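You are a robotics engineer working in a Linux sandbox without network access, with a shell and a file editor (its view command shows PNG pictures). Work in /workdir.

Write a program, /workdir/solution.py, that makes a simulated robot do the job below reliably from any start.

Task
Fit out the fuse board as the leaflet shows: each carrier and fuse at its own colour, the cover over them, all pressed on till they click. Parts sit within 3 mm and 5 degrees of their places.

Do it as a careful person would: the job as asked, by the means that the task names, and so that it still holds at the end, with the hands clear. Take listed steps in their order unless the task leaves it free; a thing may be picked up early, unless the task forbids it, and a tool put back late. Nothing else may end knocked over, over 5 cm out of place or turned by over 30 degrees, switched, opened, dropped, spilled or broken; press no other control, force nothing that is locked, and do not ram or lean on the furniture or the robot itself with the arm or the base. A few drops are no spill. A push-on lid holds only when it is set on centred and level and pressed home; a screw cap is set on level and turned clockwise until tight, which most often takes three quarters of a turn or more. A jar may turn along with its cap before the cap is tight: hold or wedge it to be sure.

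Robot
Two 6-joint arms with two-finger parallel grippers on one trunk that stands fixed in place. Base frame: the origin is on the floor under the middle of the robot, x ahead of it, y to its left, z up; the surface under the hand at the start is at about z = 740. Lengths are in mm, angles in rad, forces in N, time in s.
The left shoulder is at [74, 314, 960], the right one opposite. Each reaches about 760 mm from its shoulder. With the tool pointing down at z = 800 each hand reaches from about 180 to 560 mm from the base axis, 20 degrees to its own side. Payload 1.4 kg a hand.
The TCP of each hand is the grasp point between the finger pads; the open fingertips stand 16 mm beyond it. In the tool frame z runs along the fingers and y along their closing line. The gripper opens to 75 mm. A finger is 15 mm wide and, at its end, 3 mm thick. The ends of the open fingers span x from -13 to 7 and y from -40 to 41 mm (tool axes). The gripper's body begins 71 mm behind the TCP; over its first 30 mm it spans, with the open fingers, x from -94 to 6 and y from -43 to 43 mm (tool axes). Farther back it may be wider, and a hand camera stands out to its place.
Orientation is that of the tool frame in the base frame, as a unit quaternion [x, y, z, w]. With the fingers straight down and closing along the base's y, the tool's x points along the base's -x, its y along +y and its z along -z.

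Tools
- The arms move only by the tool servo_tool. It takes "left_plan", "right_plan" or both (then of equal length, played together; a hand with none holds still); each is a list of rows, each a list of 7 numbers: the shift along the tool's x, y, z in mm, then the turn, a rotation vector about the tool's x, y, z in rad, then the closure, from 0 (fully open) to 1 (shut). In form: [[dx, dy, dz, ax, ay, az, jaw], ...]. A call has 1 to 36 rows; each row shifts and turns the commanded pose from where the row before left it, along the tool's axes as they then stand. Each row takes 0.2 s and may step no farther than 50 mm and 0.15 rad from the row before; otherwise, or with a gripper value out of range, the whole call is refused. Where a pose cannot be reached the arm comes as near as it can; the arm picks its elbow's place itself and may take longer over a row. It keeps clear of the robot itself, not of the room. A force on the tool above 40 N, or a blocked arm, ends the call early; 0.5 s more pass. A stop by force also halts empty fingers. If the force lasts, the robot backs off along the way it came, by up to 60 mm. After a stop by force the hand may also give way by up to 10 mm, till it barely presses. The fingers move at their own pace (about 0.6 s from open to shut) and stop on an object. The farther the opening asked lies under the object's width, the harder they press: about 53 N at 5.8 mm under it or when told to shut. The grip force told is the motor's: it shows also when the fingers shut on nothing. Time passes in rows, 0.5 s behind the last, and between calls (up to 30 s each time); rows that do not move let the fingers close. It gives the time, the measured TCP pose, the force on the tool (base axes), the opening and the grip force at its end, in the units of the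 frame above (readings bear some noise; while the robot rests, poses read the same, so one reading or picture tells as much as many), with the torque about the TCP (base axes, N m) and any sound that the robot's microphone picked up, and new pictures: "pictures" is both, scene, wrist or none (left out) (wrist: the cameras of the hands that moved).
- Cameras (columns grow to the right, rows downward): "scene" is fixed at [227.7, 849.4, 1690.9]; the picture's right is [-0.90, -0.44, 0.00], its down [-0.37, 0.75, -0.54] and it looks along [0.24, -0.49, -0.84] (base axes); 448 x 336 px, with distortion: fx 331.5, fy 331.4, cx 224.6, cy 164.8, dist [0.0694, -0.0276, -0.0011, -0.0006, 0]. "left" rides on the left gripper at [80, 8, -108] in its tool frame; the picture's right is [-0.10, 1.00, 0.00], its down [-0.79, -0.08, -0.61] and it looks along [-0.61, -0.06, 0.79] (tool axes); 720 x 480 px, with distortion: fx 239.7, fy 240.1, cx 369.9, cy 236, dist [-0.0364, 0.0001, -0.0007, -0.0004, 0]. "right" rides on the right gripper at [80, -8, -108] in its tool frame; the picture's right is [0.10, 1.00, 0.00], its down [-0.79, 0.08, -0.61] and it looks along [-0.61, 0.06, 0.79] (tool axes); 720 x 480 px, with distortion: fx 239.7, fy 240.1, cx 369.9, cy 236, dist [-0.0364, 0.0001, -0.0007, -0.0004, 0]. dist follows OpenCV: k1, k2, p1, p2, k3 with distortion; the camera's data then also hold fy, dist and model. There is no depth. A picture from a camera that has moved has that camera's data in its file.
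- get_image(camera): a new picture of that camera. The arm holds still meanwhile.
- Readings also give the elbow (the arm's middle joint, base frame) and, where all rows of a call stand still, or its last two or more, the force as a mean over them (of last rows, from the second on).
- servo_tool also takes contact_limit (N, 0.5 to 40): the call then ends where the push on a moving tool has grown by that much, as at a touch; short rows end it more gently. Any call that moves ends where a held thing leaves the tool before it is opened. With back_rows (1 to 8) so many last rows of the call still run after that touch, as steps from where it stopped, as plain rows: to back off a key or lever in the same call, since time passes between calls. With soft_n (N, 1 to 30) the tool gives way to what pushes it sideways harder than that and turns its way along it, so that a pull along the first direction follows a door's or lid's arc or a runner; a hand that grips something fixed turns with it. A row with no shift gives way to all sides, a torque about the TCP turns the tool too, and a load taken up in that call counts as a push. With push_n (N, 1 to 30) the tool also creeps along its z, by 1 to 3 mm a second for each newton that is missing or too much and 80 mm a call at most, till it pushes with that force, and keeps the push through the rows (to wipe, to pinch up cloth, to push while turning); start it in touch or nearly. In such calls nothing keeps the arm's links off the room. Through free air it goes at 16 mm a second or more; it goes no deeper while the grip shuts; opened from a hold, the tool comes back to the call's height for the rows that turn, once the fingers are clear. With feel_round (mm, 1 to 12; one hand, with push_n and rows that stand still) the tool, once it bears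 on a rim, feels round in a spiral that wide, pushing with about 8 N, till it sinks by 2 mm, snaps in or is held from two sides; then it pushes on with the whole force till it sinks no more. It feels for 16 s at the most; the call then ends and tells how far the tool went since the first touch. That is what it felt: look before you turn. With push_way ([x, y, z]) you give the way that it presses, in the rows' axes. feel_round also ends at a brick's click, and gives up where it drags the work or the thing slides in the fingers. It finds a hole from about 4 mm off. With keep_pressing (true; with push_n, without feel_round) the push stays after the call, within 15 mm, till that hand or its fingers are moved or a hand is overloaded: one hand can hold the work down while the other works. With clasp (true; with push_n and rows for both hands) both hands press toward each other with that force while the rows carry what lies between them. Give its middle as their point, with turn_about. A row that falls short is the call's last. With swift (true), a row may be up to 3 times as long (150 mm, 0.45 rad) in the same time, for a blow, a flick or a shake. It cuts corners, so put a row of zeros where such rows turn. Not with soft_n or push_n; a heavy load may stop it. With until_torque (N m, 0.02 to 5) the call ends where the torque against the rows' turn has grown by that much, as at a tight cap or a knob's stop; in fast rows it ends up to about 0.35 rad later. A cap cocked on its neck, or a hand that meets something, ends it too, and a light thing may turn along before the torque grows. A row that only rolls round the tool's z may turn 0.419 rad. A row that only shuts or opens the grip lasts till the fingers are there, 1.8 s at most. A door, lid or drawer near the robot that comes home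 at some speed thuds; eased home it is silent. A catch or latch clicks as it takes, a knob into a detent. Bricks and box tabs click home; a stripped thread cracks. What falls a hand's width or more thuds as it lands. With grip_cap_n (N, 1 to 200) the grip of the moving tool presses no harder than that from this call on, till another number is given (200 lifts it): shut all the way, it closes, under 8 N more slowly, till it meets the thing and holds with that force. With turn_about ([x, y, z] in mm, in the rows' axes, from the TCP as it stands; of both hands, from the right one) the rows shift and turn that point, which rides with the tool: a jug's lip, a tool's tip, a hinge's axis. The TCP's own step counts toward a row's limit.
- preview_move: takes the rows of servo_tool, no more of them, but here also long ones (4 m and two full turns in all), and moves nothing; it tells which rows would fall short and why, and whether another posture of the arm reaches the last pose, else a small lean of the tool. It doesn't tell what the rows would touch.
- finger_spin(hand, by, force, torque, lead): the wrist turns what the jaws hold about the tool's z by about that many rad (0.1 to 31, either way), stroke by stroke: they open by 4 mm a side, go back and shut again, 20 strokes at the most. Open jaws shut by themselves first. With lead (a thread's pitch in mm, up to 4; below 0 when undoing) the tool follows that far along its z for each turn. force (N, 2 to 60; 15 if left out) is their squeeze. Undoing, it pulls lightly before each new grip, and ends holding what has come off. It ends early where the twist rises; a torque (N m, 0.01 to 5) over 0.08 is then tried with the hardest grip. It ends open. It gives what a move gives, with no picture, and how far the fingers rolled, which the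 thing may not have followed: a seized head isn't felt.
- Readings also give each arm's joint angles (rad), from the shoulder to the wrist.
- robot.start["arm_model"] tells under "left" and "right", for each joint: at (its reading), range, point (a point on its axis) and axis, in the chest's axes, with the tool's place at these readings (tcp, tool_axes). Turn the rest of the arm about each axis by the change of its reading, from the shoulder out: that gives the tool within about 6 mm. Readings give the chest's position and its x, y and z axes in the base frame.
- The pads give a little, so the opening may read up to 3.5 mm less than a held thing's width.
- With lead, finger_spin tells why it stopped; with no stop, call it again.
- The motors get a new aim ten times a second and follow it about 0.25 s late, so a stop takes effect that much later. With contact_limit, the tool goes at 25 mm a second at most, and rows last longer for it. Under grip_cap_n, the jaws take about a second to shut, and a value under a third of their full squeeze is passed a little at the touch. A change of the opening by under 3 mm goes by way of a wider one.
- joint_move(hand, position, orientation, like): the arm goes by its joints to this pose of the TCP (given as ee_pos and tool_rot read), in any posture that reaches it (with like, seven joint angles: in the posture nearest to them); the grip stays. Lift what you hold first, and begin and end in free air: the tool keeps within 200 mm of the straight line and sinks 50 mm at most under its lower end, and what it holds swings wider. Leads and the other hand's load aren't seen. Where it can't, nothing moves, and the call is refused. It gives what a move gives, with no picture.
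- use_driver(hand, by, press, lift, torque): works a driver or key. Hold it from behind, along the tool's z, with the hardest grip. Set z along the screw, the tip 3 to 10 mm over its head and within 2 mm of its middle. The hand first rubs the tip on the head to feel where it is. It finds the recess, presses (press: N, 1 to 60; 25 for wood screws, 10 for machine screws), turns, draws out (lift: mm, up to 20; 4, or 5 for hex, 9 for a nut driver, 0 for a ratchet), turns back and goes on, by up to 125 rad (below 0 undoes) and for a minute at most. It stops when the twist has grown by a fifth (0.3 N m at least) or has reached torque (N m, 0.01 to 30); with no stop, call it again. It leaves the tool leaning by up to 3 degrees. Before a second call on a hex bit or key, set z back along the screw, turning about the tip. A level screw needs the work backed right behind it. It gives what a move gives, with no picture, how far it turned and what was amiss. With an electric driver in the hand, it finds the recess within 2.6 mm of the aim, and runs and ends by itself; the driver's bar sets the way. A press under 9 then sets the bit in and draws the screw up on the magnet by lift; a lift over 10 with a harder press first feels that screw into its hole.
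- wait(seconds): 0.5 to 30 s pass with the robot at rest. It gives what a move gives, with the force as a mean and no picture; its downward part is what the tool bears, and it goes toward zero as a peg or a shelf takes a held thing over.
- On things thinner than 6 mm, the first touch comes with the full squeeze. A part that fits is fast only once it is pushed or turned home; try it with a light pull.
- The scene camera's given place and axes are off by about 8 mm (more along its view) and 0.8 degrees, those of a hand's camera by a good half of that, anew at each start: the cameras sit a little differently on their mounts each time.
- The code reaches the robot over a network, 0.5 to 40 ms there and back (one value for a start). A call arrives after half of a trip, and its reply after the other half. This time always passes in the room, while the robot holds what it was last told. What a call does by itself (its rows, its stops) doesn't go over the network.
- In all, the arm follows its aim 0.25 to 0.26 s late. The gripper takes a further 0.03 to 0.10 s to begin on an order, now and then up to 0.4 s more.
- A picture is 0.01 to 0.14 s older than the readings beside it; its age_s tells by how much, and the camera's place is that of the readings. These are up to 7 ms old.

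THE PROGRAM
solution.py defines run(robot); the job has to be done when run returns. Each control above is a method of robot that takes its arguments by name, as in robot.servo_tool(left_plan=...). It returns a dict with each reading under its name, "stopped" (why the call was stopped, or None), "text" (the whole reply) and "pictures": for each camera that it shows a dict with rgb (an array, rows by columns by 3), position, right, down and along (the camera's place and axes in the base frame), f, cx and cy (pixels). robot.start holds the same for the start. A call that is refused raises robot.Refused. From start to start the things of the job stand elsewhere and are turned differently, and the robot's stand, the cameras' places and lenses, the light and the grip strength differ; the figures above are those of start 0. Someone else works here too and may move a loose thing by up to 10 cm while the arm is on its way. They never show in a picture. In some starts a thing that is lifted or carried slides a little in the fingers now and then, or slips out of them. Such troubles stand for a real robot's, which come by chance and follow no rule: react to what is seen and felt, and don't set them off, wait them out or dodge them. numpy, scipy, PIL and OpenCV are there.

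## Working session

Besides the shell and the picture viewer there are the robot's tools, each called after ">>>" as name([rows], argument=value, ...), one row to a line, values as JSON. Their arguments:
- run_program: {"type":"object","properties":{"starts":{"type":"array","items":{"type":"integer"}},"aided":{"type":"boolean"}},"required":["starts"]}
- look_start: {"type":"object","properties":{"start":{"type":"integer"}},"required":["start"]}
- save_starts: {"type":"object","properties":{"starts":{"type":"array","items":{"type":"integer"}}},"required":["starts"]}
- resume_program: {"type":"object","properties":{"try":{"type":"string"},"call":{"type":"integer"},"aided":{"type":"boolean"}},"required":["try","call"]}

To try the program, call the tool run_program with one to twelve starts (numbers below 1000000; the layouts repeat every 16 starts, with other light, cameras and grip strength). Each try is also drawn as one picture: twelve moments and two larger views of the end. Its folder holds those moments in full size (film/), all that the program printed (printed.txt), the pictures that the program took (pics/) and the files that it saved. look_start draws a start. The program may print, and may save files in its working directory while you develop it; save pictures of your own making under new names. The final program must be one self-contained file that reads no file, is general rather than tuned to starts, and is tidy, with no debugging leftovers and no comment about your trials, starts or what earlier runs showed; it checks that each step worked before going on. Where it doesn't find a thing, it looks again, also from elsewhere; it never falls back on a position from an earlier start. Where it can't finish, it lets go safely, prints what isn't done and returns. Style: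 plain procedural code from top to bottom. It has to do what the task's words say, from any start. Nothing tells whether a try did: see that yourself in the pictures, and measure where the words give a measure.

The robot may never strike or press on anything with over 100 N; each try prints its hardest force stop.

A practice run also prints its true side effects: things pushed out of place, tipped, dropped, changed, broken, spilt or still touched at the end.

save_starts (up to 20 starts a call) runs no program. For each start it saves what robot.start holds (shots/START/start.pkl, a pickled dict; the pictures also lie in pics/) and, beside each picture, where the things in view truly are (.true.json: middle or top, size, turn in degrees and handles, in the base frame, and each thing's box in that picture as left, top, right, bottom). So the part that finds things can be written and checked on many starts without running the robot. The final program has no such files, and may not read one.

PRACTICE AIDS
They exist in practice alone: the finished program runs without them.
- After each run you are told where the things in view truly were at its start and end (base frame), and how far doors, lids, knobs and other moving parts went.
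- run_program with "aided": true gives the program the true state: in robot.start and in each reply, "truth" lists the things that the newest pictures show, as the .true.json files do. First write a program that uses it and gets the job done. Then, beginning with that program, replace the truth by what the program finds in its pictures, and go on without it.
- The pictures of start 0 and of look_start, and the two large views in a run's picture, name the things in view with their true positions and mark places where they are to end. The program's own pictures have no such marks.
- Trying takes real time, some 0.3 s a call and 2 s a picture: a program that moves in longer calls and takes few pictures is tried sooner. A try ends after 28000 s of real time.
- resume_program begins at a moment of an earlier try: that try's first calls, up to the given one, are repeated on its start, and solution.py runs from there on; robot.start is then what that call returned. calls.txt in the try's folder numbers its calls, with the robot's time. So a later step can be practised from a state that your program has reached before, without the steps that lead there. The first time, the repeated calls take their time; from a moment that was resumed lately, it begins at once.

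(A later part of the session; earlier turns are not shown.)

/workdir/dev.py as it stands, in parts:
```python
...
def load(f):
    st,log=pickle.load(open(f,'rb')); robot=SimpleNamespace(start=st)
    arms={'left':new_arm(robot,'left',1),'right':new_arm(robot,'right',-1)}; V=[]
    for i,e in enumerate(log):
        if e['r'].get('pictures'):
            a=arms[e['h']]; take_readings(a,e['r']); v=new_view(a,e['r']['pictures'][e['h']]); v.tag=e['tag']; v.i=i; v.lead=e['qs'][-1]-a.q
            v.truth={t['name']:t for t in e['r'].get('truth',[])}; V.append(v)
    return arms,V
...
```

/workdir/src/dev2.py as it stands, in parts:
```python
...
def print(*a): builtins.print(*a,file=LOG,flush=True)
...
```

```bash
cd /workdir; grep -v nudge runs/042_start127/dev.txt | awk -F/ '$1>=124 && $1<=230' | cut -c1-200; echo; awk -F/ '$1>=272 && $1<=380' runs/042_start125/dev.txt | cut -c1-200
```

```text
124/45 == red carrier [500.6 433.8  21. ] tilt 0 score [0.79, 0.79] left lean 6 width 26 x 0 cost 0.5  seat roll 0 
126/46    track 0.84 [ 0.9 -1.6  0.  -0.  -0.  -0.8]
128/47    track 0.86 [-4.1  0.6 -0.1  0.  -0.  -0.5]
133/48    track 0.86 [ 0.2 -0.4  0.  -0.  -0.   0.1]
135/48 at grasp [-0.1 -0.3  0.8  0.  -0.   0.3] pad [501.2 430.6  23.4] F [-2.9, -2.1, -0.2] gap 44.1   
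136/48 shut pad [501.  430.7  23.4] F [-4.1, -1.3, -0.7] gap 25.0   
137/49    grip share 0.82 change [ 0.1  0.1 -0.   0.  -0.  -0. ]
141/51   off seat [ 1.  -0.6 39.3 -0.3 -0.1 -0.2] true [ 1.7 -1.4 37.3] yaw 0 tilt 0 board 263 0.99 [ 0.1 -0.5 -0.3]
143/52   off seat [ 1.7  1.4 22.2  0.2 -0.3  0. ] true [ 3.1  0.4 20.3] yaw 0 tilt 0 board 251 0.96 [ 0.   0.5 -0.6]
146/53   off seat [ 1.   2.9 19.6  0.4  0.   0.3] true [ 2.4  2.6 17.3] yaw 0 tilt 1 board 250 0.95 [ 0.1 -0.4 -0.1]
149/54   off seat [-0.1  0.5 10.6 -0.8  0.6 -0.2] true [ 0.9 -0.2  8.3] yaw 0 tilt 1 board 244 0.98 [-0.4 -0.6 -0.9]
149/54 landed [ 0.2  0.4 -3.4]  0
149/54    learn [ 2.2  0.4 -3.5]
150/55   off seat [-2.7  0.9 13.9 -0.8  0.5 -0.2] true [ 0.9 -0.2  8.3] yaw 0 tilt 1 board 244 0.98 [-0.4 -0.6 -0.9]
153/57   off seat [-2.7  0.6 15.4 -0.1  0.3 -0.2] true [ 0.9 -0.2 10.3] yaw 0 tilt 1 board 254 0.98 [-0.6 -1.6  0.4]
160/58   off seat [-2.8  0.6 16.8 -0.   0.2 -0.2] true [ 0.9 -0.2 11.3] yaw 0 tilt 1 board 252 0.98 [ 0.5 -1.2  0.2]
167/59   off seat [-2.2  0.8 18.2  0.1 -0.1 -0.1] true [ 1.9 -0.4 13.3] yaw 0 tilt 0 board 251 0.97 [ 0.3 -0.8  0.1]
174/60   off seat [-1.8  1.3 19.   0.2 -0.3 -0.1] true [ 2.1  0.6 13.3] yaw 0 tilt 0 board 252 0.97 [ 0.4 -0.2 -0.4]
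181/61   off seat [-1.8  1.4 19.1  0.2 -0.3 -0.1] true [ 2.1  0.6 13.3] yaw 0 tilt 0 board 255 0.98 [ 0.5 -0.5 -0.3]
190/62   off seat [-2.8  0.8 11.6 -0.5  0.3 -0.1] true [ 0.9 -0.2  6.3] yaw 0 tilt 1 board 244 0.98 [-0.5 -0.3 -0.6]
190/62 landed [ 0.1  2.9 -2.4]  0
190/62    learn [ 1.6  0.3 -2.4]
191/63   off seat [-4.5  1.  13.9 -0.5  0.3 -0.1] true [ 0.9 -0.2  6.3] yaw 0 tilt 1 board 242 0.98 [-0.5 -0.3 -0.6]
193/64   off seat [-4.6  1.  14.  -0.4  0.3 -0.1] true [ 0.9 -0.2  6.3] yaw 0 tilt 1 board 249 0.98 [ 0.2 -1.9  0.9]
200/65   off seat [-4.6  0.9 14.2 -0.4  0.1 -0.1] true [ 0.9 -0.2  6.3] yaw 0 tilt 1 board 254 0.99 [ 0.6 -1.1  0.7]
207/66   off seat [-4.7  1.  14.3 -0.4 -0.1 -0.2] true [ 0.9 -0.2  6.3] yaw 0 tilt 1 board 252 0.98 [ 0.5 -1.4  0.5]
214/67   off seat [-4.7  0.9 14.3 -0.4 -0.2 -0. ] true [ 0.9 -0.2  7.3] yaw 0 tilt 0 board 254 0.99 [ 0.6 -1.2  0.4]
221/68   off seat [-4.8  0.9 14.4 -0.3 -0.3 -0. ] true [ 0.9 -0.2  7.3] yaw 0 tilt 0 board 248 0.98 [ 0.6 -1.1  0.4]
230/69   off seat [-4.7  1.1 13.5 -0.8 -0.3 -0. ] true [ 0.9 -0.2  6.3] yaw 0 tilt 1 board 239 0.97 [-0.  -0.2 -1.1]
230/69 landed [ 0.1  4.7 -0.5]  0
230/69    learn [ 0.  0. -0.]

272/101 == red carrier [479.6 340.8  29. ] tilt 0 score [0.8, 0.8] left lean 24 width 26 x 0 cost 2.1  seat roll 0 
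274/102    track 0.88 [ 0.8  0.4  0.  -0.  -0.  -0.1]
276/102       nudge [  0.    0.    0.  -15.4  12.   -5.4] [-0.3 -0.4 -0.1  1.1  7.1 -0. ] [  0.    0.    0.  -23.3  22.  -21.2]
277/102       nudge [  0.    0.   -0.  -16.3   4.4  -5.4] [-0.4  0.5 -2.1 10.7  0.2 -5. ] [  0.    0.    0.  -23.3  22.  -22. ]
278/102       nudge [  0.    3.3   0.  -24.1   3.5   0. ] [ 0.7  0.   0.5 -3.6 -0.3  2.1] [  0.   20.    0.  -23.2  22.    0. ]
279/102       nudge [  0.    3.1   0.  -21.3   5.4  -2.4] [-0.   5.1 -1.5  4.4  1.  -2. ] [  0.   21.5   0.  -23.3  22.  -22. ]
280/102       nudge [  0.    0.    0.  -23.6   4.5   0. ] [-2.4 -0.6  0.8  1.2 -0.8 -0. ] [  0.    0.    0.  -23.2  22.    0. ]
281/102       nudge [  0.    0.    0.  -25.7   0.    0. ] [-0.9  0.4 -1.   0.7 -4.5  2.1] [  0.    0.    0.  -23.2   0.    0. ]
282/103    track 0.72 [-0.7 -0.9 -0.   0.  -0.  -0.6]
283/103       nudge [  0.    0.    0.  -22.    7.2   0. ] [ 0.9  0.3 -2.3  0.6  2.5 -0.1] [  0.    0.    0.  -23.2  22.    0. ]
284/103       nudge [  0.    0.    0.  -19.8   6.8   0. ] [ 0.4 -0.1  0.1  0.2 -0.2  0. ] [  0.    0.    0.  -23.2  22.    0. ]
285/103       nudge [  0.    0.    0.  -20.2   8.    0. ] [-0.  -0.2 -0.2 -0.1  0.  -0. ] [  0.    0.    0.  -23.2  22.    0. ]
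286/103       nudge [  0.    0.    0.  -19.9   8.    0. ] [-1.4  0.4 -0.6  0.1 -0.3  0.1] [  0.    0.    0.  -23.2  22.    0. ]
287/103       nudge [  0.    0.   -0.  -19.3   5.    0. ] [ 1.5 -0.2 -0.1  0.   0.2 -0. ] [  0.    0.    0.  -23.2  22.    0. ]
288/103       nudge [  0.    0.    0.  -19.2   8.5   0. ] [-0.9  0.  -0.4 -0.4  0.4 -0.1] [  0.    0.    0.  -23.2  22.    0. ]
289/103       nudge [  0.    0.   -0.  -18.3   6.    0. ] [-0.  -0.3  0.   0.1 -0.   0. ] [  0.    0.    0.  -23.2  22.    0. ]
290/104    track 0.59 [-0.3  0.1 -0.   0.  -0.   0. ]
291/104       nudge [  0.    0.    0.  -17.3   5.7   0. ] [-0.8  0.1 -0.5 -0.4 -0.5  0.1] [  0.    0.    0.  -23.2  22.    0. ]
292/104       nudge [  0.    0.    0.  -16.3   4.4   0. ] [ 1.1  0.3 -1.   0.7  0.4 -0.1] [  0.    0.    0.  -23.2  22.    0. ]
293/104       nudge [  0.    0.    0.  -15.9   6.7   0. ] [ 0.1 -0.4 -0.5 -0.2 -0.1  0. ] [  0.    0.    0.  -23.2  22.    0. ]
294/104       nudge [  0.   -0.    0.  -15.1   7.1   0. ] [-0.1  0.2 -0.1  1.8  0.1 -0. ] [  0.    0.    0.  -23.2  22.    0. ]
295/104       nudge [  0.    0.    0.  -16.7   6.7   0. ] [-1.4  0.3 -1.   0.7 -0.3  0.1] [  0.    0.    0.  -23.2  22.    0. ]
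296/104       nudge [  0.    0.   -0.  -16.2   3.7   0. ] [-0.9  0.6 -1.   0.9 -1.6 -0.1] [  0.    0.    0.  -23.2  22.    0. ]
297/104       nudge [  0.    0.   -0.  -15.8   3.1   0. ] [-0.3 -0.7  0.9 -1.  -1.9 -0. ] [  0.    0.    0.  -23.2  22.    0. ]
298/105    track 0.62 [ 0.1 -0.5  0.   0.  -0.   0.1]
299/105       nudge [  0.    0.    0.  -16.3   7.6   0. ] [ 0.3 -0.4 -0.1  0.1  0.9  0. ] [  0.    0.    0.  -23.2  22.    0. ]
300/105       nudge [  0.    0.    0.  -16.3   7.5   0. ] [ 0.4  0.6 -1.1  0.9 -0.1  0. ] [  0.    0.    0.  -23.2  22.    0. ]
301/105       nudge [  0.    0.   -0.  -15.8   8.6   0. ] [-0.8  0.1 -1.1  0.7  1.9  0. ] [  0.    0.    0.  -23.2  22.    0. ]
302/105       nudge [  0.    0.    0.  -15.2   4.9   0. ] [-0.7 -0.  -2.4  3.5 -1.7 -0.1] [  0.    0.    0.  -23.2  22.    0. ]
303/105       nudge [  0.    0.   -0.  -15.6   4.9   0. ] [ 0.5  0.6 -0.3  6.5 -0.2  0.1] [  0.    0.    0.  -23.2  22.    0. ]
304/105       nudge [  0.    0.    0.  -21.6   6.3   0. ] [ 0.2 -0.  -0.4 -0.3 -0.1  0. ] [  0.    0.    0.  -23.1  22.    0. ]
305/105       nudge [  0.    0.    0.  -20.9   6.8   0. ] [ 0.9 -0.3  0.2  2.3  0.  -0. ] [  0.    0.    0.  -23.1  22.    0. ]
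307/105       nudge [  0.    5.7   0.  -12.    3.9  -4. ] [ 1.1  2.4 -0.6  5.2 -0.5 -1.9] [  0.   20.8   0.  -23.4  22.  -22. ]
308/105       nudge [  0.    3.6   0.  -16.2   7.   -2. ] [ 0.2  2.2 -0.   5.5  1.9  0. ] [  0.   22.3   0.  -23.3  22.  -22. ]
309/105       nudge [  0.    0.    0.  -21.    5.6  -1.9] [-0.4  0.7 -1.4  1.9  0.1 -2. ] [  0.    0.    0.  -23.2  22.  -22. ]
310/105       nudge [  0.    0.   -0.  -21.2   4.4   0. ] [ 0.3 -0.3 -1.2 -0.  -0.1  0. ] [  0.    0.    0.  -23.2  22.    0. ]
310/105 at grasp [ 4.1  0.7 -1.7 -0.1  1.7 -0.1] pad [474.9 340.5  32. ] F [-4.3, -0.2, -1.1] gap 43.9   ['stops so far: 2']
311/105 shut pad [474.9 340.2  32.1] F [-4.0, -0.3, 0.3] gap 25.4   ['stops so far: 2']
312/106    grip share 0.72 change [ 0.   0.2 -0.  -0.  -0.  -0. ]
316/108   off seat [-3.1 -5.9 31.  -1.9  1.1 -0.2] true [-1.3 -6.4 28.3] yaw 0 tilt 3 board 230 0.91 [ 0.7 -1.4 -0.6]
318/109   off seat [-1.2 -2.5 21.9 -0.8  0.5 -0.1] true [ 0.5 -2.7 19.3] yaw 0 tilt 1 board 228 0.90 [ 0.6 -1.  -0.5]
319/109       nudge [  0.    6.1   0.  -20.9   0.    0. ] [ -0.7  18.8 -21.7   8.2   0.2   0.1] [  0.   30.    0.  -21.1   0.    0. ]
320/109       nudge [  0.    0.    0.  -12.3  -2.    0. ] [  0.2   1.7 -13.4   7.9  -5.   -0.1] [  0.    0.    0.  -21.1 -15.7   0. ]
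321/109       nudge [ 0.   0.   0.  -9.9  3.2  0. ] [  0.1   1.6 -17.1  16.5   1.    0.1] [  0.    0.    0.  -21.1  22.    0. ]
322/109       nudge [  0.    9.6   0.  -13.2   2.6   0. ] [ 0.6 18.3 -5.9  5.9 -0.2  0. ] [  0.   28.7   0.  -21.1  22.    0. ]
323/109       nudge [  0.   -5.9   0.  -14.3   4.3   0. ] [  0.7  -0.3 -24.3   9.8   2.4  -0. ] [  0.  -41.8   0.  -20.9  22.    0. ]
324/109       nudge [ 0.   6.5 -0.  -6.2  3.6  0. ] [  1.3  28.4 -22.   13.   -0.4  -0.1] [  0.   27.4   0.  -21.   22.    0. ]
326/111   off seat [-1.8  0.1 14.7 -2.1  1.3  0. ] true [ 0.2  0.4 12.3] yaw 0 tilt 2 board 220 0.89 [ 1.1 -1.5 -0.8]
327/111       nudge [ 0.  -9.8  0.  -6.7  8.2  0. ] [ -0.7   7.3 -28.2  24.6   5.2   0. ] [  0.  -42.1   0.  -20.8  22.    0. ]
329/113   off seat [-0.5  0.1 21.2 -2.3  1.  -0. ] true [ 1.2  0.2 19.3] yaw 0 tilt 3 board 222 0.88 [ 1.1 -1.5 -1. ]
332/114   off seat [-1.6 -2.5 16.7 -3.5  1.5 -0.1] true [-0.4 -2.5 14.3] yaw 0 tilt 4 board 226 0.89 [ 0.4 -0.8 -1.7]
332/114 landed [-4.1  1.5  2.8]  0
332/114    learn [-2.4 -0.3  3.7]
333/115   off seat [ 1.9 -2.9 14.2 -3.5  1.5 -0. ] true [-0.4 -2.5 14.3] yaw 0 tilt 4 board 226 0.89 [ 0.4 -0.8 -1.7]
335/116   off seat [-0.  -4.4 14.  -1.6  0.9 -0.5] true [-1.8 -4.3 14.3] yaw -1 tilt 2 board 226 0.89 [ 1.4  1.1 -0.4]
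336/116       nudge [  0.  -10.9   0.  -15.5  -8.9   0. ] [-3.1  2.2 -4.4  2.  -5.6 -0.1] [  0.  -41.5   0.  -20.9 -14.2   0. ]
337/116       nudge [  0.  -11.3   0.  -14.  -11.2   0. ] [  0.8   1.   -3.6   2.1 -10.3  -0.1] [  0.  -41.6   0.  -20.9 -15.7   0. ]
338/116       nudge [  0.  -10.5   0.  -13.4   0.    0. ] [-0.3  1.9 -7.6  6.4  0.1  0.1] [  0.  -41.6   0.  -20.9   0.    0. ]
339/116       nudge [  0.   -8.6   0.  -14.    0.    0. ] [ -1.6  -2.4 -12.    0.3  -0.1  -0. ] [  0.  -41.6   0.  -20.9   0.    0. ]
340/116       nudge [ 0.   0.   0.  -5.6 -3.7  0. ] [ -1.1   5.8  -7.6   7.7 -12.   -1.8] [  0.    0.    0.  -21.1 -16.2   0. ]
341/116       nudge [ 0.  -0.  -0.  -7.6  5.1  0. ] [ -0.2   0.3 -11.6   3.3   1.1  -0.1] [  0.   0.   0. -21.  22.   0.]
342/117   off seat [-1.4  3.5 21.6  0.   1.9 -0.2] true [-3.1  4.2 21.3] yaw -1 tilt 1 board 225 0.90 [ 0.1 -1.3 -1.1]
343/117       nudge [ 0.   4.5  0.  -3.1 15.4 -5.8] [-0.1 19.  -8.1  5.3  7.1 -8.9] [  0.   25.7   0.  -21.1  22.  -21.9]
344/117       nudge [  0.  -10.5  -0.    0.    9.4  10.7] [  1.1   4.8 -29.4  35.8   9.   13.9] [  0.  -41.8   0.    0.   22.   15.9]
345/117       nudge [  0.   -0.    0.  -13.7   3.4   0. ] [ -0.    4.6 -19.1   5.2   4.   -0. ] [  0.    0.    0.  -20.8  22.    0. ]
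346/117       nudge [ 0.   4.3  0.  -5.1  0.   0. ] [ -0.1  20.6 -10.7  15.4  -0.    0.1] [  0.   26.    0.  -20.9   0.    0. ]
347/117       nudge [  0.  -11.2  -0.  -12.    0.    0. ] [ -1.6   2.7 -47.2  19.6   0.2  -0.1] [  0.  -42.    0.  -20.7   0.    0. ]
348/118   off seat [ 2.9  3.8 25.1 -1.3  1.2 -0.7] true [ 1.   4.3 25.3] yaw -1 tilt 2 board 229 0.92 [ 0.3 -1.6 -1. ]
351/119   off seat [ 0.3 -1.9 14.1 -3.4  2.2 -0.7] true [-1.2 -1.3 14.3] yaw -1 tilt 4 board 220 0.87 [ 0.5 -0.4 -1.5]
351/119 landed [-3.2 -0.1  0.1]  0
351/119    learn [-0. -0.  0.]
352/120   off seat [ 0.3 -1.9 14.1 -3.4  2.2 -0.7] true [-1.2 -1.3 14.3] yaw -1 tilt 4 board 221 0.87 [ 0.4 -0.4 -1.5]
354/121   off seat [-0.9 -4.5 13.8 -1.8  0.9  0.2] true [-2.8 -4.1 14.3] yaw 0 tilt 2 board 222 0.87 [ 1.2  1.1 -0.4]
355/121       nudge [  0.  -11.    0.  -16.4  -5.    6.1] [ -1.    6.7 -19.3   9.9  -8.7   7. ] [  0.  -41.5   0.  -20.9 -14.7  14.4]
356/121       nudge [  0.   -8.2   0.  -11.5   0.    0. ] [ -0.4   3.3 -18.   13.7  -0.5   0.1] [  0.  -41.6   0.  -20.9   0.    0. ]
357/121       nudge [  0.    0.    0.  -11.5   0.    0. ] [ -0.3   3.2 -16.5  13.1   0.1  -0.2] [  0.   0.   0. -21.   0.   0.]
358/121       nudge [  0.    0.    0.  -11.8   0.    1.4] [ -0.9   2.1 -14.8   9.2   0.3   4.3] [  0.   0.   0. -21.   0.  14.]
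359/121       nudge [ 0.   7.3 -0.  -9.4 -2.7  0. ] [-2.6 19.9 -5.4  8.5 -9.5  0.1] [  0.   25.8   0.  -21.  -13.2   0. ]
360/121       nudge [  0.  -10.5   0.  -13.3   0.    0. ] [-0.4 -0.9 -8.6  4.1  0.2 -0.2] [  0.  -41.9   0.  -20.8   0.    0. ]
361/122   off seat [-2.2 -0.3 17.5 -1.6  2.1 -0.2] true [-3.9  0.3 18.3] yaw -1 tilt 2 board 217 0.87 [ 0.3 -1.5 -1. ]
362/122       nudge [  0.   -3.8   0.  -12.2  10.7   0. ] [ -0.1  -1.5 -10.    0.9   7.   -0.1] [  0.  -41.9   0.  -20.8  21.7   0. ]
363/122       nudge [ 0.   0.   0.  -6.1  3.7  0. ] [ 0.9  2.6 -3.8  6.2  1.7  0.2] [  0.    0.    0.  -20.9  22.    0. ]
364/122       nudge [ 0.   0.   0.  -9.3  4.2  0. ] [-0.3  2.1 -3.6  2.4  0.1 -0.1] [  0.    0.    0.  -20.9  22.    0. ]
365/122       nudge [ 0.   0.   0.  -9.1  3.3  0. ] [ 0.5  3.7 -7.6 11.4 -0.1  0.1] [  0.    0.    0.  -20.9  22.    0. ]
366/122       nudge [  0.    0.    0.  -14.6   4.6   0. ] [ -0.6   4.6 -20.6  16.8   2.2  -0.1] [  0.    0.    0.  -20.8  22.    0. ]
368/124   off seat [-0.3 -1.  24.4 -2.   1.6 -0.3] true [-2.  -0.2 24.3] yaw -1 tilt 2 board 227 0.88 [ 1.1 -1.5 -1.1]
371/125   off seat [-2.7 -6.1 14.3 -4.   2.5 -0.4] true [-4.2 -5.8 14.3] yaw -1 tilt 4 board 217 0.87 [ 0.3 -1.2 -1.6]
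371/125 landed [-8.1  2.1  0.4]  0
371/125    learn [-0. -0.  0.]
372/126   off seat [-2.6 -6.1 14.3 -4.   2.5 -0.4] true [-4.2 -5.8 14.3] yaw -1 tilt 4 board 217 0.87 [ 0.3 -1.1 -1.6]
374/127   off seat [-0.5 -4.1 15.  -1.8  0.9  0.1] true [-2.6 -3.1 15.3] yaw 0 tilt 2 board 224 0.89 [ 1.   0.2 -0.4]
375/127       nudge [  0.   -8.8   0.  -16.1  -5.9   4.6] [-2.   3.2 -8.   2.5 -7.   3.9] [  0.  -41.6   0.  -20.9 -11.7  12.5]
376/127       nudge [  0.   -8.3  -0.  -12.6  -4.3   0. ] [ -1.4   5.9 -22.8  14.7  -8.2   0.1] [  0.  -41.6   0.  -20.9 -11.1   0. ]
377/127       nudge [ 0.  -3.1 -0.  -9.9  0.   0. ] [  1.5   4.1 -31.3  21.2   0.2  -0.1] [  0.  -41.7   0.  -21.    0.    0. ]
378/127       nudge [ 0.   8.5 -0.  -7.6  3.7  0. ] [ -0.3  40.4 -49.4  37.6   1.1  -0.1] [  0.   25.8   0.  -21.   22.    0. ]
379/128   off seat [-1.4 -0.5 16.4 -2.2  2.   0.1] true [-3.   0.1 16.3] yaw 0 tilt 3 board 225 0.90 [ 1.2 -0.9 -0.5]
```

```bash
cd /workdir; cat lay.py; python3 lay.py | cut -c1-330
```

```text
import glob,json,numpy as np
for k in range(16):
    T={}
    for f in glob.glob('shots/%d/**/*.true.json'%k,recursive=True):
        j=json.load(open(f))
        for x in (j if isinstance(j,list) else j.get('things',j)): T[x['name']]=x
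    s=''
    for n in ['slate fuse board']+[c+' fuse carrier' for c in('green','yellow','red','blue')]+[c+' fuse' for c in('green','yellow','red','blue')]+['clear fuse cover']:
        x=T.get(n)
        if x is None: s+=' -'; continue
        c=x['centre']; s+=' %s(%d,%d,%d|%d%s)'%(n[0]+n.split()[-1][0],c[0],c[1],c[2]-740,x['yaw'],' T%d'%x['tilt'] if x['tilt']>3 else '')
    print(k,s)
0  sb(442,283,18|15) gc(414,485,29|-101) yc(340,657,21|56) rc(451,423,29|-92) bc(496,540,29|-96) gf(354,-16,17|-85 T5) yf(532,-21,7|67) rf(342,131,7|-51) bf(359,-64,17|-85 T5) cc(604,-140,43|-22)
1  sb(511,257,18|26) gc(481,576,29|-77) yc(635,566,21|-117) rc(562,438,21|80) bc(468,634,29|-77) gf(347,30,7|-86) yf(407,-113,7|95) rf(368,81,7|51) bf(472,1,17|-95 T5) cc(618,14,43|-79)
2  sb(560,151,18|-89) gc(594,446,29|-95) yc(465,458,21|127) rc(554,376,29|-140) bc(599,506,29|-95) gf(515,-105,17|-90 T5) yf(427,-253,7|-93) rf(428,87,7|42) bf(421,-191,7|-81) cc(643,-210,43|-101)
3  sb(651,199,18|106) gc(454,439,29|-104) yc(748,580,21|105) rc(440,380,29|-104) bc(666,383,21|70) gf(449,14,7|-170) yf(425,-143,7|-16) rf(444,100,7|-78) bf(515,-103,17|-90 T5) cc(685,-175,43|28)
4  sb(505,171,18|-2) gc(598,352,29|-105) yc(400,480,21|126) rc(436,293,21|42) bc(614,410,29|-105) gf(370,-125,7|125) yf(503,-183,17|-76 T5) rf(347,39,7|14) bf(492,-137,17|-76 T5) cc(640,-73,43|-93)
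5  sb(552,182,18|-42) gc(513,481,29|-78) yc(442,642,13|132 T90) rc(571,352,21|-104) bc(501,540,29|-78) gf(429,-100,7|179) yf(382,-246,7|-47) rf(464,4,7|94) bf(501,-161,17|-97 T5) cc(692,-147,43|145)
6  sb(560,96,18|88) gc(394,404,29|-113) yc(432,607,21|142) rc(370,349,29|-113) bc(417,459,29|-113) gf(426,-107,17|-86 T5) yf(490,-281,7|61) rf(325,-1,7|-31) bf(346,-240,7|166) cc(653,-175,43|33)
7  sb(513,183,18|-66) gc(572,447,29|-126) yc(570,673,21|83) rc(537,399,29|-126) bc(608,495,29|-126) gf(465,-55,17|-90 T5) yf(492,-240,7|169) rf(358,49,7|112) bf(465,-103,17|-90 T5) cc(651,-110,43|-6)
8  sb(477,240,18|-116) gc(377,486,29|-97) yc(516,558,21|-76) rc(370,426,29|-97) bc(385,545,29|-97) gf(365,-5,17|-90 T5) yf(262,-114,7|53) rf(270,145,7|-102) bf(275,61,7|45) cc(510,-34,43|-72)
9  sb(391,194,18|46) gc(493,464,29|-107) yc(445,599,13|-176 T90) rc(476,406,29|-107) bc(510,521,29|-107) gf(258,-54,7|-79) yf(268,-223,7|98) rf(240,2,7|175) bf(267,-157,7|-149) cc(467,-133,43|-90)
10  sb(516,269,18|-6) gc(430,493,21|2) yc(644,755,21|63) rc(499,474,21|86) bc(637,533,29|-70) gf(437,72,7|119) yf(504,-124,7|130) rf(436,128,7|-57) bf(420,-52,7|102) cc(673,51,43|80)
11  sb(499,252,18|-95) gc(489,518,29|-112) yc(576,674,13|-113 T90) rc(466,463,29|-112) bc(511,574,29|-112) gf(554,-7,7|-132) yf(371,-77,7|71) rf(360,125,7|-10) bf(400,8,7|-30) cc(725,-5,43|-98)
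12  sb(519,161,18|91) gc(467,395,29|-94) yc(492,616,21|78) rc(462,336,29|-94) bc(471,455,29|-94) gf(457,-141,17|-101 T5) yf(353,-215,7|-115) rf(332,46,7|73) bf(448,-188,17|-101 T5) cc(628,-102,43|76)
13  sb(570,157,18|-169) gc(477,407,29|-86) yc(619,630,21|159) rc(481,347,29|-86) bc(429,459,28|103 T21) gf(517,-53,17|-89 T5) yf(422,-109,7|-123) rf(432,14,7|-178) bf(517,-101,17|-89 T5) cc(662,-169,43|66)
14  sb(497,134,18|106) gc(568,426,29|-85) yc(505,625,21|64) rc(574,366,29|-85) bc(343,476,21|-124) gf(427,-110,17|-81 T5) yf(516,-341,7|151) rf(420,-62,17|-81 T5) bf(305,-112,7|-76) cc(574,-157,43|-71)
15  sb(434,273,18|-170) gc(410,490,29|-84) yc(509,601,21|-4) rc(512,431,21|159) bc(404,549,29|-84) gf(302,-38,17|-67 T5) yf(339,-126,17|-67 T5) rf(478,105,7|-54) bf(321,-82,17|-67 T5) cc(628,-35,43|134)
```

```bash
cd /workdir; grep -v nudge runs/042_start115/dev.txt | awk -F/ '$1>=95 && $1<=135' | cut -c1-220; echo; grep -v nudge runs/042_start122/dev.txt | awk -F/ '$1>=565' | cut -c1-220; cat > t73.py <<'E'
import pickle,sys,numpy as np
V=pickle.load(open('runs/%s/views.pkl'%sys.argv[1],'rb')); last=None
for v in V:
    for t in v.truth or []:
        if t['name']==sys.argv[2]:
            s=(t['centre'],t['yaw'],t['tilt'])
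            if last is None or np.abs(np.array(s[0])-last[0]).max()>float(sys.argv[3]): print(v.call,v.pic,v.where,v.arm,s); last=s
E
python3 t73.py 042_start115 'yellow fuse carrier' 2; python3 t73.py 042_start122 'yellow fuse carrier' 2; cat t58.py
```

```text
97/36   off seat [ 1.2 -0.7  7.3 -0.4  0.4  0.1] true [-0.1  0.5  6.3] yaw 0 tilt 0 board 184 0.87 [ 0.3  0.2 -0.8]
97/36 landed [ 1.2 -0.5 -6.7]  0
98/36    >> servo_tool  snap
98/36 push 19 pad [657.8 108.1  47.2] F [5.2, -3.7, 3.9] gap 25.2  snap 
98/36 seated
102/36    letgo 0/0.0 0/0.9 0/0.7 0/0.3
102/36 #### checkpoint yellow carrier real 352 cpu 30
106/38 !! yellow carrier no grasp is within reach [None, None]
110/38    letgo -/0.0 -/0.1 -/0.1 -/2.6
126/46 #### checkpoint yellow carrier real 433 cpu 52
132/49 !! yellow carrier no grasp is within reach [None, None]

567/135    letgo 1/0.0 1/0.4 1/0.4 1/-0.3
567/135 #### checkpoint yellow carrier real 1256 cpu 79
571/137 == yellow carrier [645.1 754.4  21. ] tilt 0 score [0.69, 0.69] left lean 32 width 29 x 26 cost 7.1  ('PINCH', array([26. ,  6. ,  1.1,  0.9])) 
573/138    track 0.89 [-0.3  0.5 -0.  -0.   0.  -0.1]
581/139    track 0.97 [ 0.1 -3.3  0.6  0.   0.  -0. ]
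589/140    track 0.97 [ 0.1 -0.6  0.2  0.   0.   0. ]
597/141    track 0.63 [ 0.6 -0.6 -0.6  0.   0.  -0. ]
609/141 at grasp [14.3  2.2 -6.2 -1.5 -8.5 -5.6] pad [609.4 773.9  25.1] F [10.4, 7.5, -5.6] gap 47.1   
610/141 shut pad [609.4 773.8  25.1] F [8.1, 6.6, -5.6] gap 0.0   
610/141 !! yellow carrier the fingers did not close on it squarely [None, None]
614/141    letgo -/0.0 -/1.0 -/1.0 -/-0.5
630/149 #### checkpoint yellow carrier real 1381 cpu 92
630/149 end real 1381 cpu 92
4 1 look_around left ([747.0, 580.0, 761.0], 105.0, 0)
104 37 look_at left ([725.0, 667.0, 753.0], -140.0, 90)
4 1 look_around left ([644.0, 755.0, 761.0], 63.0, 0)
616 142 look_around left ([656.0, 778.0, 753.0], -117.0, 90)
from dev import *
import time,json
W=pickle.load(open('worlds.pkl','rb'))
def job(k):
    w=W[k]; o=[]; t=time.time(); T={}
    for f in glob.glob('shots/%d/**/*.true.json'%k,recursive=True):
        j=json.load(open(f))
        for x in (j if isinstance(j,list) else j.get('things',j)): T[x['name']]=x
    y=T['yellow fuse carrier']; w.parts[1].pose=pose(np.array(y['centre'])+[5,0,-740],Z*np.radians(y['yaw']+90))@pose(turn=X*np.radians(y['tilt']))
    for p in w.parts: p.tumbled=False
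    for p in sorted(w.parts,key=lambda p:(['carrier','fuse','cover'].index(p.kind),-min(length((w.board @ p.seat - arm.base)[:3, 3]) for arm in w.arms))):
        s=p.colour[0]+':'
        for n in range(4):
            try: st=plan_step(w,p)
            except Trouble: s+='X'; break
            H=st.hold; v=as_vector(st.variant if st.variant[0,0]>0 else st.variant@HALF_TURNS[1])[3:]
            q3=min(joints_for(st.arm,p.pose@st.variant@H)[2],joints_for(st.arm,(w.board@st.seat if st.seat is not None else st.spot if st.square else p.pose)@H)[2])
            G=(w.board@st.seat if st.seat is not None else st.spot if st.square else p.pose)@H; l1,l2=[round(np.degrees(np.arcsin(-A[2,0]))) for A in (p.pose@st.variant@H,G)]
            s+='%s%s%s%s%s(%.1f)'%(st.arm.name[0].upper(),l1 if abs(l1-l2)<4 else '%d>%d'%(l1,l2),'e' if st.width>40 else 'c' if st.width<12 else '','~' if length(v)>.01 else '','!%.2f'%q3 if q3<.85 else '',st.cost)
            if not st.square: s+='PINCH%s'%st.choice; break
            if st.seat is not None: break
            p.pose=st.spot
        p.pose=w.board@p.seat; o.append(s)
    print(k,' '.join(o),round(time.time()-t),flush=True)
from multiprocessing import Pool
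Pool(2).map(job,list(map(int,sys.argv[1:])) or list(W))
```

```bash
cd /workdir; grep -v nudge runs/042_start117/dev.txt | awk -F/ '$1>=569' | cut -c1-200;  grep -v nudge runs/042_start114/dev.txt | awk -F/ '$1>=422' | cut -c1-170; grep -v nudge runs/042_start113/dev.txt | awk -F/ '$1>=190 && $1<=227' | cut -c1-170
```

```text
569/185 == cover [399.6  17.6  30. ] tilt 0 score [0.86, 0.86] left lean 18 width 28 x 0 cost 1.1  seat roll 0 
572/186    track 0.90 [-0.1  1.6  0.  -0.   0.1 -0.2]
575/187    track 0.91 [ 1.  -1.1 -0.2  0.   0.1  0.2]
577/187 at grasp [ 0.1 -0.3  0.5  0.1  0.5  0.1] pad [398.6  18.2  73.3] F [-5.4, 4.5, -0.6] gap 46.4   
578/187 shut pad [398.7  18.9  73.3] F [-5.4, 4.4, 0.0] gap 28.5   
579/188    grip share 0.95 change [ 0.2 -0.2 -0.7  0.  -0.1  0.1]
584/191    SWING 0.73 0.89 [ 0.2 -0.9  0.7 -0.3  0.4  0.4]
584/191   off seat [ 3.5  1.2 74.3  0.3  0.4  0.3] true [ 3.5  3.1 73.3] yaw 0 tilt 0 board 176 0.97 [1.  0.7 0.1]
586/192    SWING 0.76 0.85 [-0.3  1.  -0.8  0.4 -0.7 -0.6]
586/192   off seat [-1.9 -0.4 35.4 -0.1  0.7 -0.7] true [-1.6 -0.2 35.3] yaw 0 tilt 1 board 169 0.92 [0.1 1.3 0. ]
588/193   off seat [-1.2 -0.5 25.  -0.3  0.6 -0.1] true [-0.9  0.5 24.3] yaw 0 tilt 1 board 157 0.85 [ 0.4  0.9 -0.3]
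596/195   off seat [ 1.1  1.7 26.6  0.3  0.1  0.2] true [ 1.3  2.5 26.3] yaw 1 tilt 0 board 155 0.89 [-0.3  1.  -0.3]
603/196   off seat [ 1.1  1.5 26.5  0.3  0.2  0.2] true [ 1.3  2.5 26.3] yaw 1 tilt 0 board 162 0.88 [-0.1  0.9 -0.4]
610/197   off seat [-1.8  0.7 20.2 -0.3  1.2  0.2] true [-1.6  1.2 20.3] yaw 1 tilt 1 board 155 0.84 [-0.4 -0.  -0.1]
615/199    SWING 0.82 0.91 [ 0.3  0.   0.2  0.2 -0.4  0.1]
615/199   off seat [ 4.2  2.4 31.7  0.5 -0.7  0.2] true [ 4.9  3.  31.3] yaw 1 tilt 1 board 174 0.96 [-0.   0.6 -0.5]
618/200    SWING 0.72 0.88 [ 1.4  0.4 -0.2  0.4 -0.7  0.1]
618/200   off seat [ 1.7  0.9 18.3 -0.6  0.5  0.4] true [ 1.3  1.1 18.3] yaw 1 tilt 1 board 167 0.89 [-0.3  0.9 -0.9]
618/200 landed [ 1.5 -0.5 -0.7]  0
618/200    learn [ 0.  0. -0.]
619/201   off seat [ 1.7  1.  18.2 -0.6  0.5  0.4] true [ 1.3  1.1 18.3] yaw 1 tilt 1 board 165 0.88 [-0.3  0.9 -0.8]
621/202   off seat [-1.2  0.9 20.1 -0.2  0.6  0.1] true [-1.6  1.2 20.3] yaw 1 tilt 0 board 174 0.89 [ 0.2 -0.5  0.1]
625/204    SWING 0.16 0.89 [ 5.1  2.9  0.2  4.1 -7.2 -0. ]
625/204   off seat [-4.2 -0.3 10.6  2.5 -4.6  0.3] true [-5.2 -0.7 10.3] yaw 1 tilt 5 board 169 0.85 [ 0.2  0.1 -1. ]
625/204 landed [-0.6  1.9 -8.2]  0
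626/204 push 19 pad [559.5 195.1 101.5] F [-3.9, 1.6, 4.3] gap 28.5   
627/204    >> servo_tool stopped in row 9 (left hand): the arm was blocked; the commanded pose is now the measured one 
627/204 push 27 pad [559.8 196.  101. ] F [8.3, -1.1, 4.8] gap 28.5 stopped in row 9 (left hand): the arm was blocked; the commanded pose is now the measured one  ['stops so far: 1', 'stopped in row 9
629/206   off seat [-4.3  0.6  9.4  0.9 -4.5  0.3] true [-5.1  0.7  9.3] yaw 1 tilt 5 board 180 0.94 [-0.6 -0.5 -1. ]
629/206    learn [ 0.  0. -0.]
630/207   off seat [-4.4  0.6  9.4  0.9 -4.5  0.4] true [-5.1  0.7  9.3] yaw 1 tilt 5 board 180 0.94 [-0.6 -0.5 -1. ]
630/207 !! cover a pose is out of reach [None, None]
631/207    aside 1.2 [0. 0.] [405.  50.  30.]
634/207    down [-10.    5.7   3.6] [-2.7  0.8  0.3]
634/207    straight [-0. -0.  0.] [-2.7  0.8  0.3]
638/207    letgo -/0.0 -/0.4 -/0.2 -/0.6
654/215 #### checkpoint cover real 1729 cpu 133
654/215 end real 1729 cpu 133
422/154 == cover [ 635.3 -206.2   30. ] tilt 0 score [0.88, 0.88] right lean 54 width 28 x 0 cost 16.4  seat roll 0 
425/156    track 0.88 [-3.1 -0.1  0.3  0.  -0.1 -0.4]
428/157    track 0.89 [ 0.8  0.9 -0.7 -0.  -0.   0.1]
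430/157 at grasp [ 0.1  0.  -1.  -0.1  0.5  0.2] pad [ 633.3 -208.8   74.1] F [1.5, -0.4, -0.2] gap 46.1   
431/157 shut pad [ 633.2 -209.2   74.1] F [-1.6, -0.1, 0.0] gap 28.9   
432/158    grip share 0.89 change [-0.4  0.5 -0.1  0.2 -0.2  0.1]
434/159    SWING 0.85 0.93 [-0.1  0.2  0.   0.4  0.3  0. ]
436/160   off seat [  6.  -11.6  50.4  -2.8  -2.1   0.5] true [  5.  -10.6  50.3] yaw 1 tilt 4 board 78 0.91 [ 1.3 -0.4  0.5]
438/161    SWING 0.45 0.67 [-0.9  0.6 -0.1  1.   1.   0.1]
438/161   off seat [ 3.1 -5.1 36.  -0.3 -0.4  0.1] true [ 3.1 -4.6 35.3] yaw 0 tilt 1 board 84 0.89 [ 1.2 -0.7  0.5]
440/162   off seat [ 3.8 -3.8 21.4 -1.  -1.  -0. ] true [ 3.1 -3.6 21.3] yaw 0 tilt 2 board 94 0.85 [ 0.9  0.1 -1. ]
447/163   off seat [ 3.7 -2.3 20.9 -0.7 -0.8 -0.2] true [ 3.1 -1.6 20.3] yaw 0 tilt 1 board 94 0.84 [-0.   1.4 -0.2]
454/164    SWING 0.71 0.91 [ 0.4 -0.   0.2  0.3  0.3  0.1]
454/164   off seat [ 2.7 -2.3 20.4 -0.4 -0.2  0. ] true [ 2.1 -2.5 20.3] yaw 0 tilt 1 board 93 0.84 [-0.4  1.1 -0.1]
461/165   off seat [ 1.4 -2.3 19.5 -0.5  0.1  0. ] true [ 1.1 -2.5 19.3] yaw 0 tilt 1 board 94 0.84 [-0.8  1.1 -0. ]
468/166   off seat [ 2.3 -1.8 19.8 -0.3 -0.  -0. ] true [ 2.1 -1.5 19.3] yaw 0 tilt 1 board 98 0.88 [-1.3  1.9 -0.3]
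478/168   off seat [ 1.3 -1.6 19.2 -0.6 -0.1 -0. ] true [ 1.1 -1.5 19.3] yaw 0 tilt 1 board 94 0.85 [-2.2  1.1 -2.4]
478/168 landed [-1.9 -1.4  0.2]  0
478/168    learn [-0.  0.  0.]
479/169   off seat [ 1.3 -1.7 19.2 -0.6 -0.1 -0.1] true [ 1.1 -1.5 19.3] yaw 0 tilt 1 board 97 0.88 [-2.2  1.2 -2.5]
481/170    SWING 0.67 0.74 [-0.4  0.5 -0.1  0.9  0.9  0.1]
481/170   off seat [ 2.7 -2.9 20.4  0.1  0.4  0.1] true [ 3.1 -2.6 20.3] yaw 0 tilt 1 board 97 0.87 [-1.1  1.8  0.8]
488/171    SWING 0.75 0.85 [ 0.3 -0.1  0.  -0.1 -0.1  0. ]
488/171   off seat [ 2.3 -3.5 19.9 -0.2  0.4  0. ] true [ 2.1 -3.5 19.3] yaw 0 tilt 1 board 98 0.86 [-0.2  1.  -0.2]
495/172   off seat [ 2.1 -2.7 19.6  0.1  0.7  0.2] true [ 1.1 -2.5 19.3] yaw 0 tilt 1 board 96 0.85 [-0.4  1.4 -0.4]
503/174   off seat [ 1.8 -2.5 19.4  0.1  0.5  0.1] true [ 1.1 -2.5 19.3] yaw 0 tilt 1 board 97 0.86 [-0.6  1.2 -0.2]
510/175   off seat [ 1.9 -2.1 19.3  0.2  0.5  0.2] true [ 1.1 -1.5 18.3] yaw 0 tilt 1 board 97 0.86 [-0.8  1.2 -0.4]
519/176    SWING 0.79 0.85 [-0.1  0.2 -0.  -0.  -0.  -0.3]
519/176   off seat [ 1.9 -1.8 19.2  0.2  0.4 -0.2] true [ 1.1 -1.5 18.3] yaw 0 tilt 1 board 96 0.85 [-0.7  0.8 -2.7]
519/176 landed [-1.7 -1.8  0.2]  0
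519/176    learn [-0.  0.  0.]
520/177    SWING 0.76 0.86 [-0.   0.  -0.  -0.1 -0.1  0.1]
520/177   off seat [ 1.9 -1.8 19.2  0.1  0.3 -0.1] true [ 1.1 -1.5 18.3] yaw 0 tilt 1 board 95 0.84 [-0.8  0.7 -2.7]
524/180   off seat [ 1.3 -1.  19.4 -0.4 -0.4 -0.2] true [ 1.2 -0.5 19.3] yaw 0 tilt 1 board 99 0.88 [-0.5  1.2 -0.7]
526/180    >> servo_tool  snap
528/182    SWING 0.60 0.78 [-1.5  0.9  0.6  0.5  0.4 -0.4]
528/182   off seat [-0.2 -0.4  1.  -0.6 -0.6 -0.3] true [ 0.2 -0.5  0.3] yaw 0 tilt 0 board 106 0.83 [-1.2  0.7 -1. ]
528/182 landed [ -0.7  -0.1 -17.9] centred 0
528/182 seated
532/182    letgo -/0.0 -/-0.2 -/-0.3 -/-1.0
536/182    letgo -/0.0 -/0.1 -/0.0 -/1.2
537/182 end real 1483 cpu 77
194/72   off seat [ 1.   1.1 -0.1  0.3 -1.9  0.5] true [0.5 0.4 2.3] yaw 0 tilt 2 board 259 0.97 [0.9 1.4 1.7]
202/74   off seat [ 1.   1.1  0.2  0.1 -2.2  0.5] true [0.  0.6 2.3] yaw 0 tilt 2 board 254 0.95 [0.5 1.5 1.7]
209/75   off seat [ 0.9  1.2  0.2 -0.1 -2.4  0.4] true [0.  0.6 2.3] yaw 0 tilt 2 board 250 0.93 [0.4 1.5 1.8]
218/76   off seat [ 0.9  1.2  0.3 -0.3 -2.6  0.4] true [0.  0.6 2.3] yaw 0 tilt 2 board 244 0.93 [ 0.   2.2 -0.1]
218/76 landed [ -2.4   2.6 -13.7]  -1.6
219/76    >> servo_tool  snap
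219/76 push 19 pad [476.5 255.5  50. ] F [-3.3, -0.6, 4.5] gap 25.2  snap 
219/76 seated
223/76    letgo 2/0.0 1/0.6 1/0.3 1/2.4
223/76 #### checkpoint green carrier real 614 cpu 43
227/78 == green carrier [475.7 575.1  29. ] tilt 0 score [0.78, 0.78] left lean 12 width 26 x 0 cost 0.6  seat roll 0 
```

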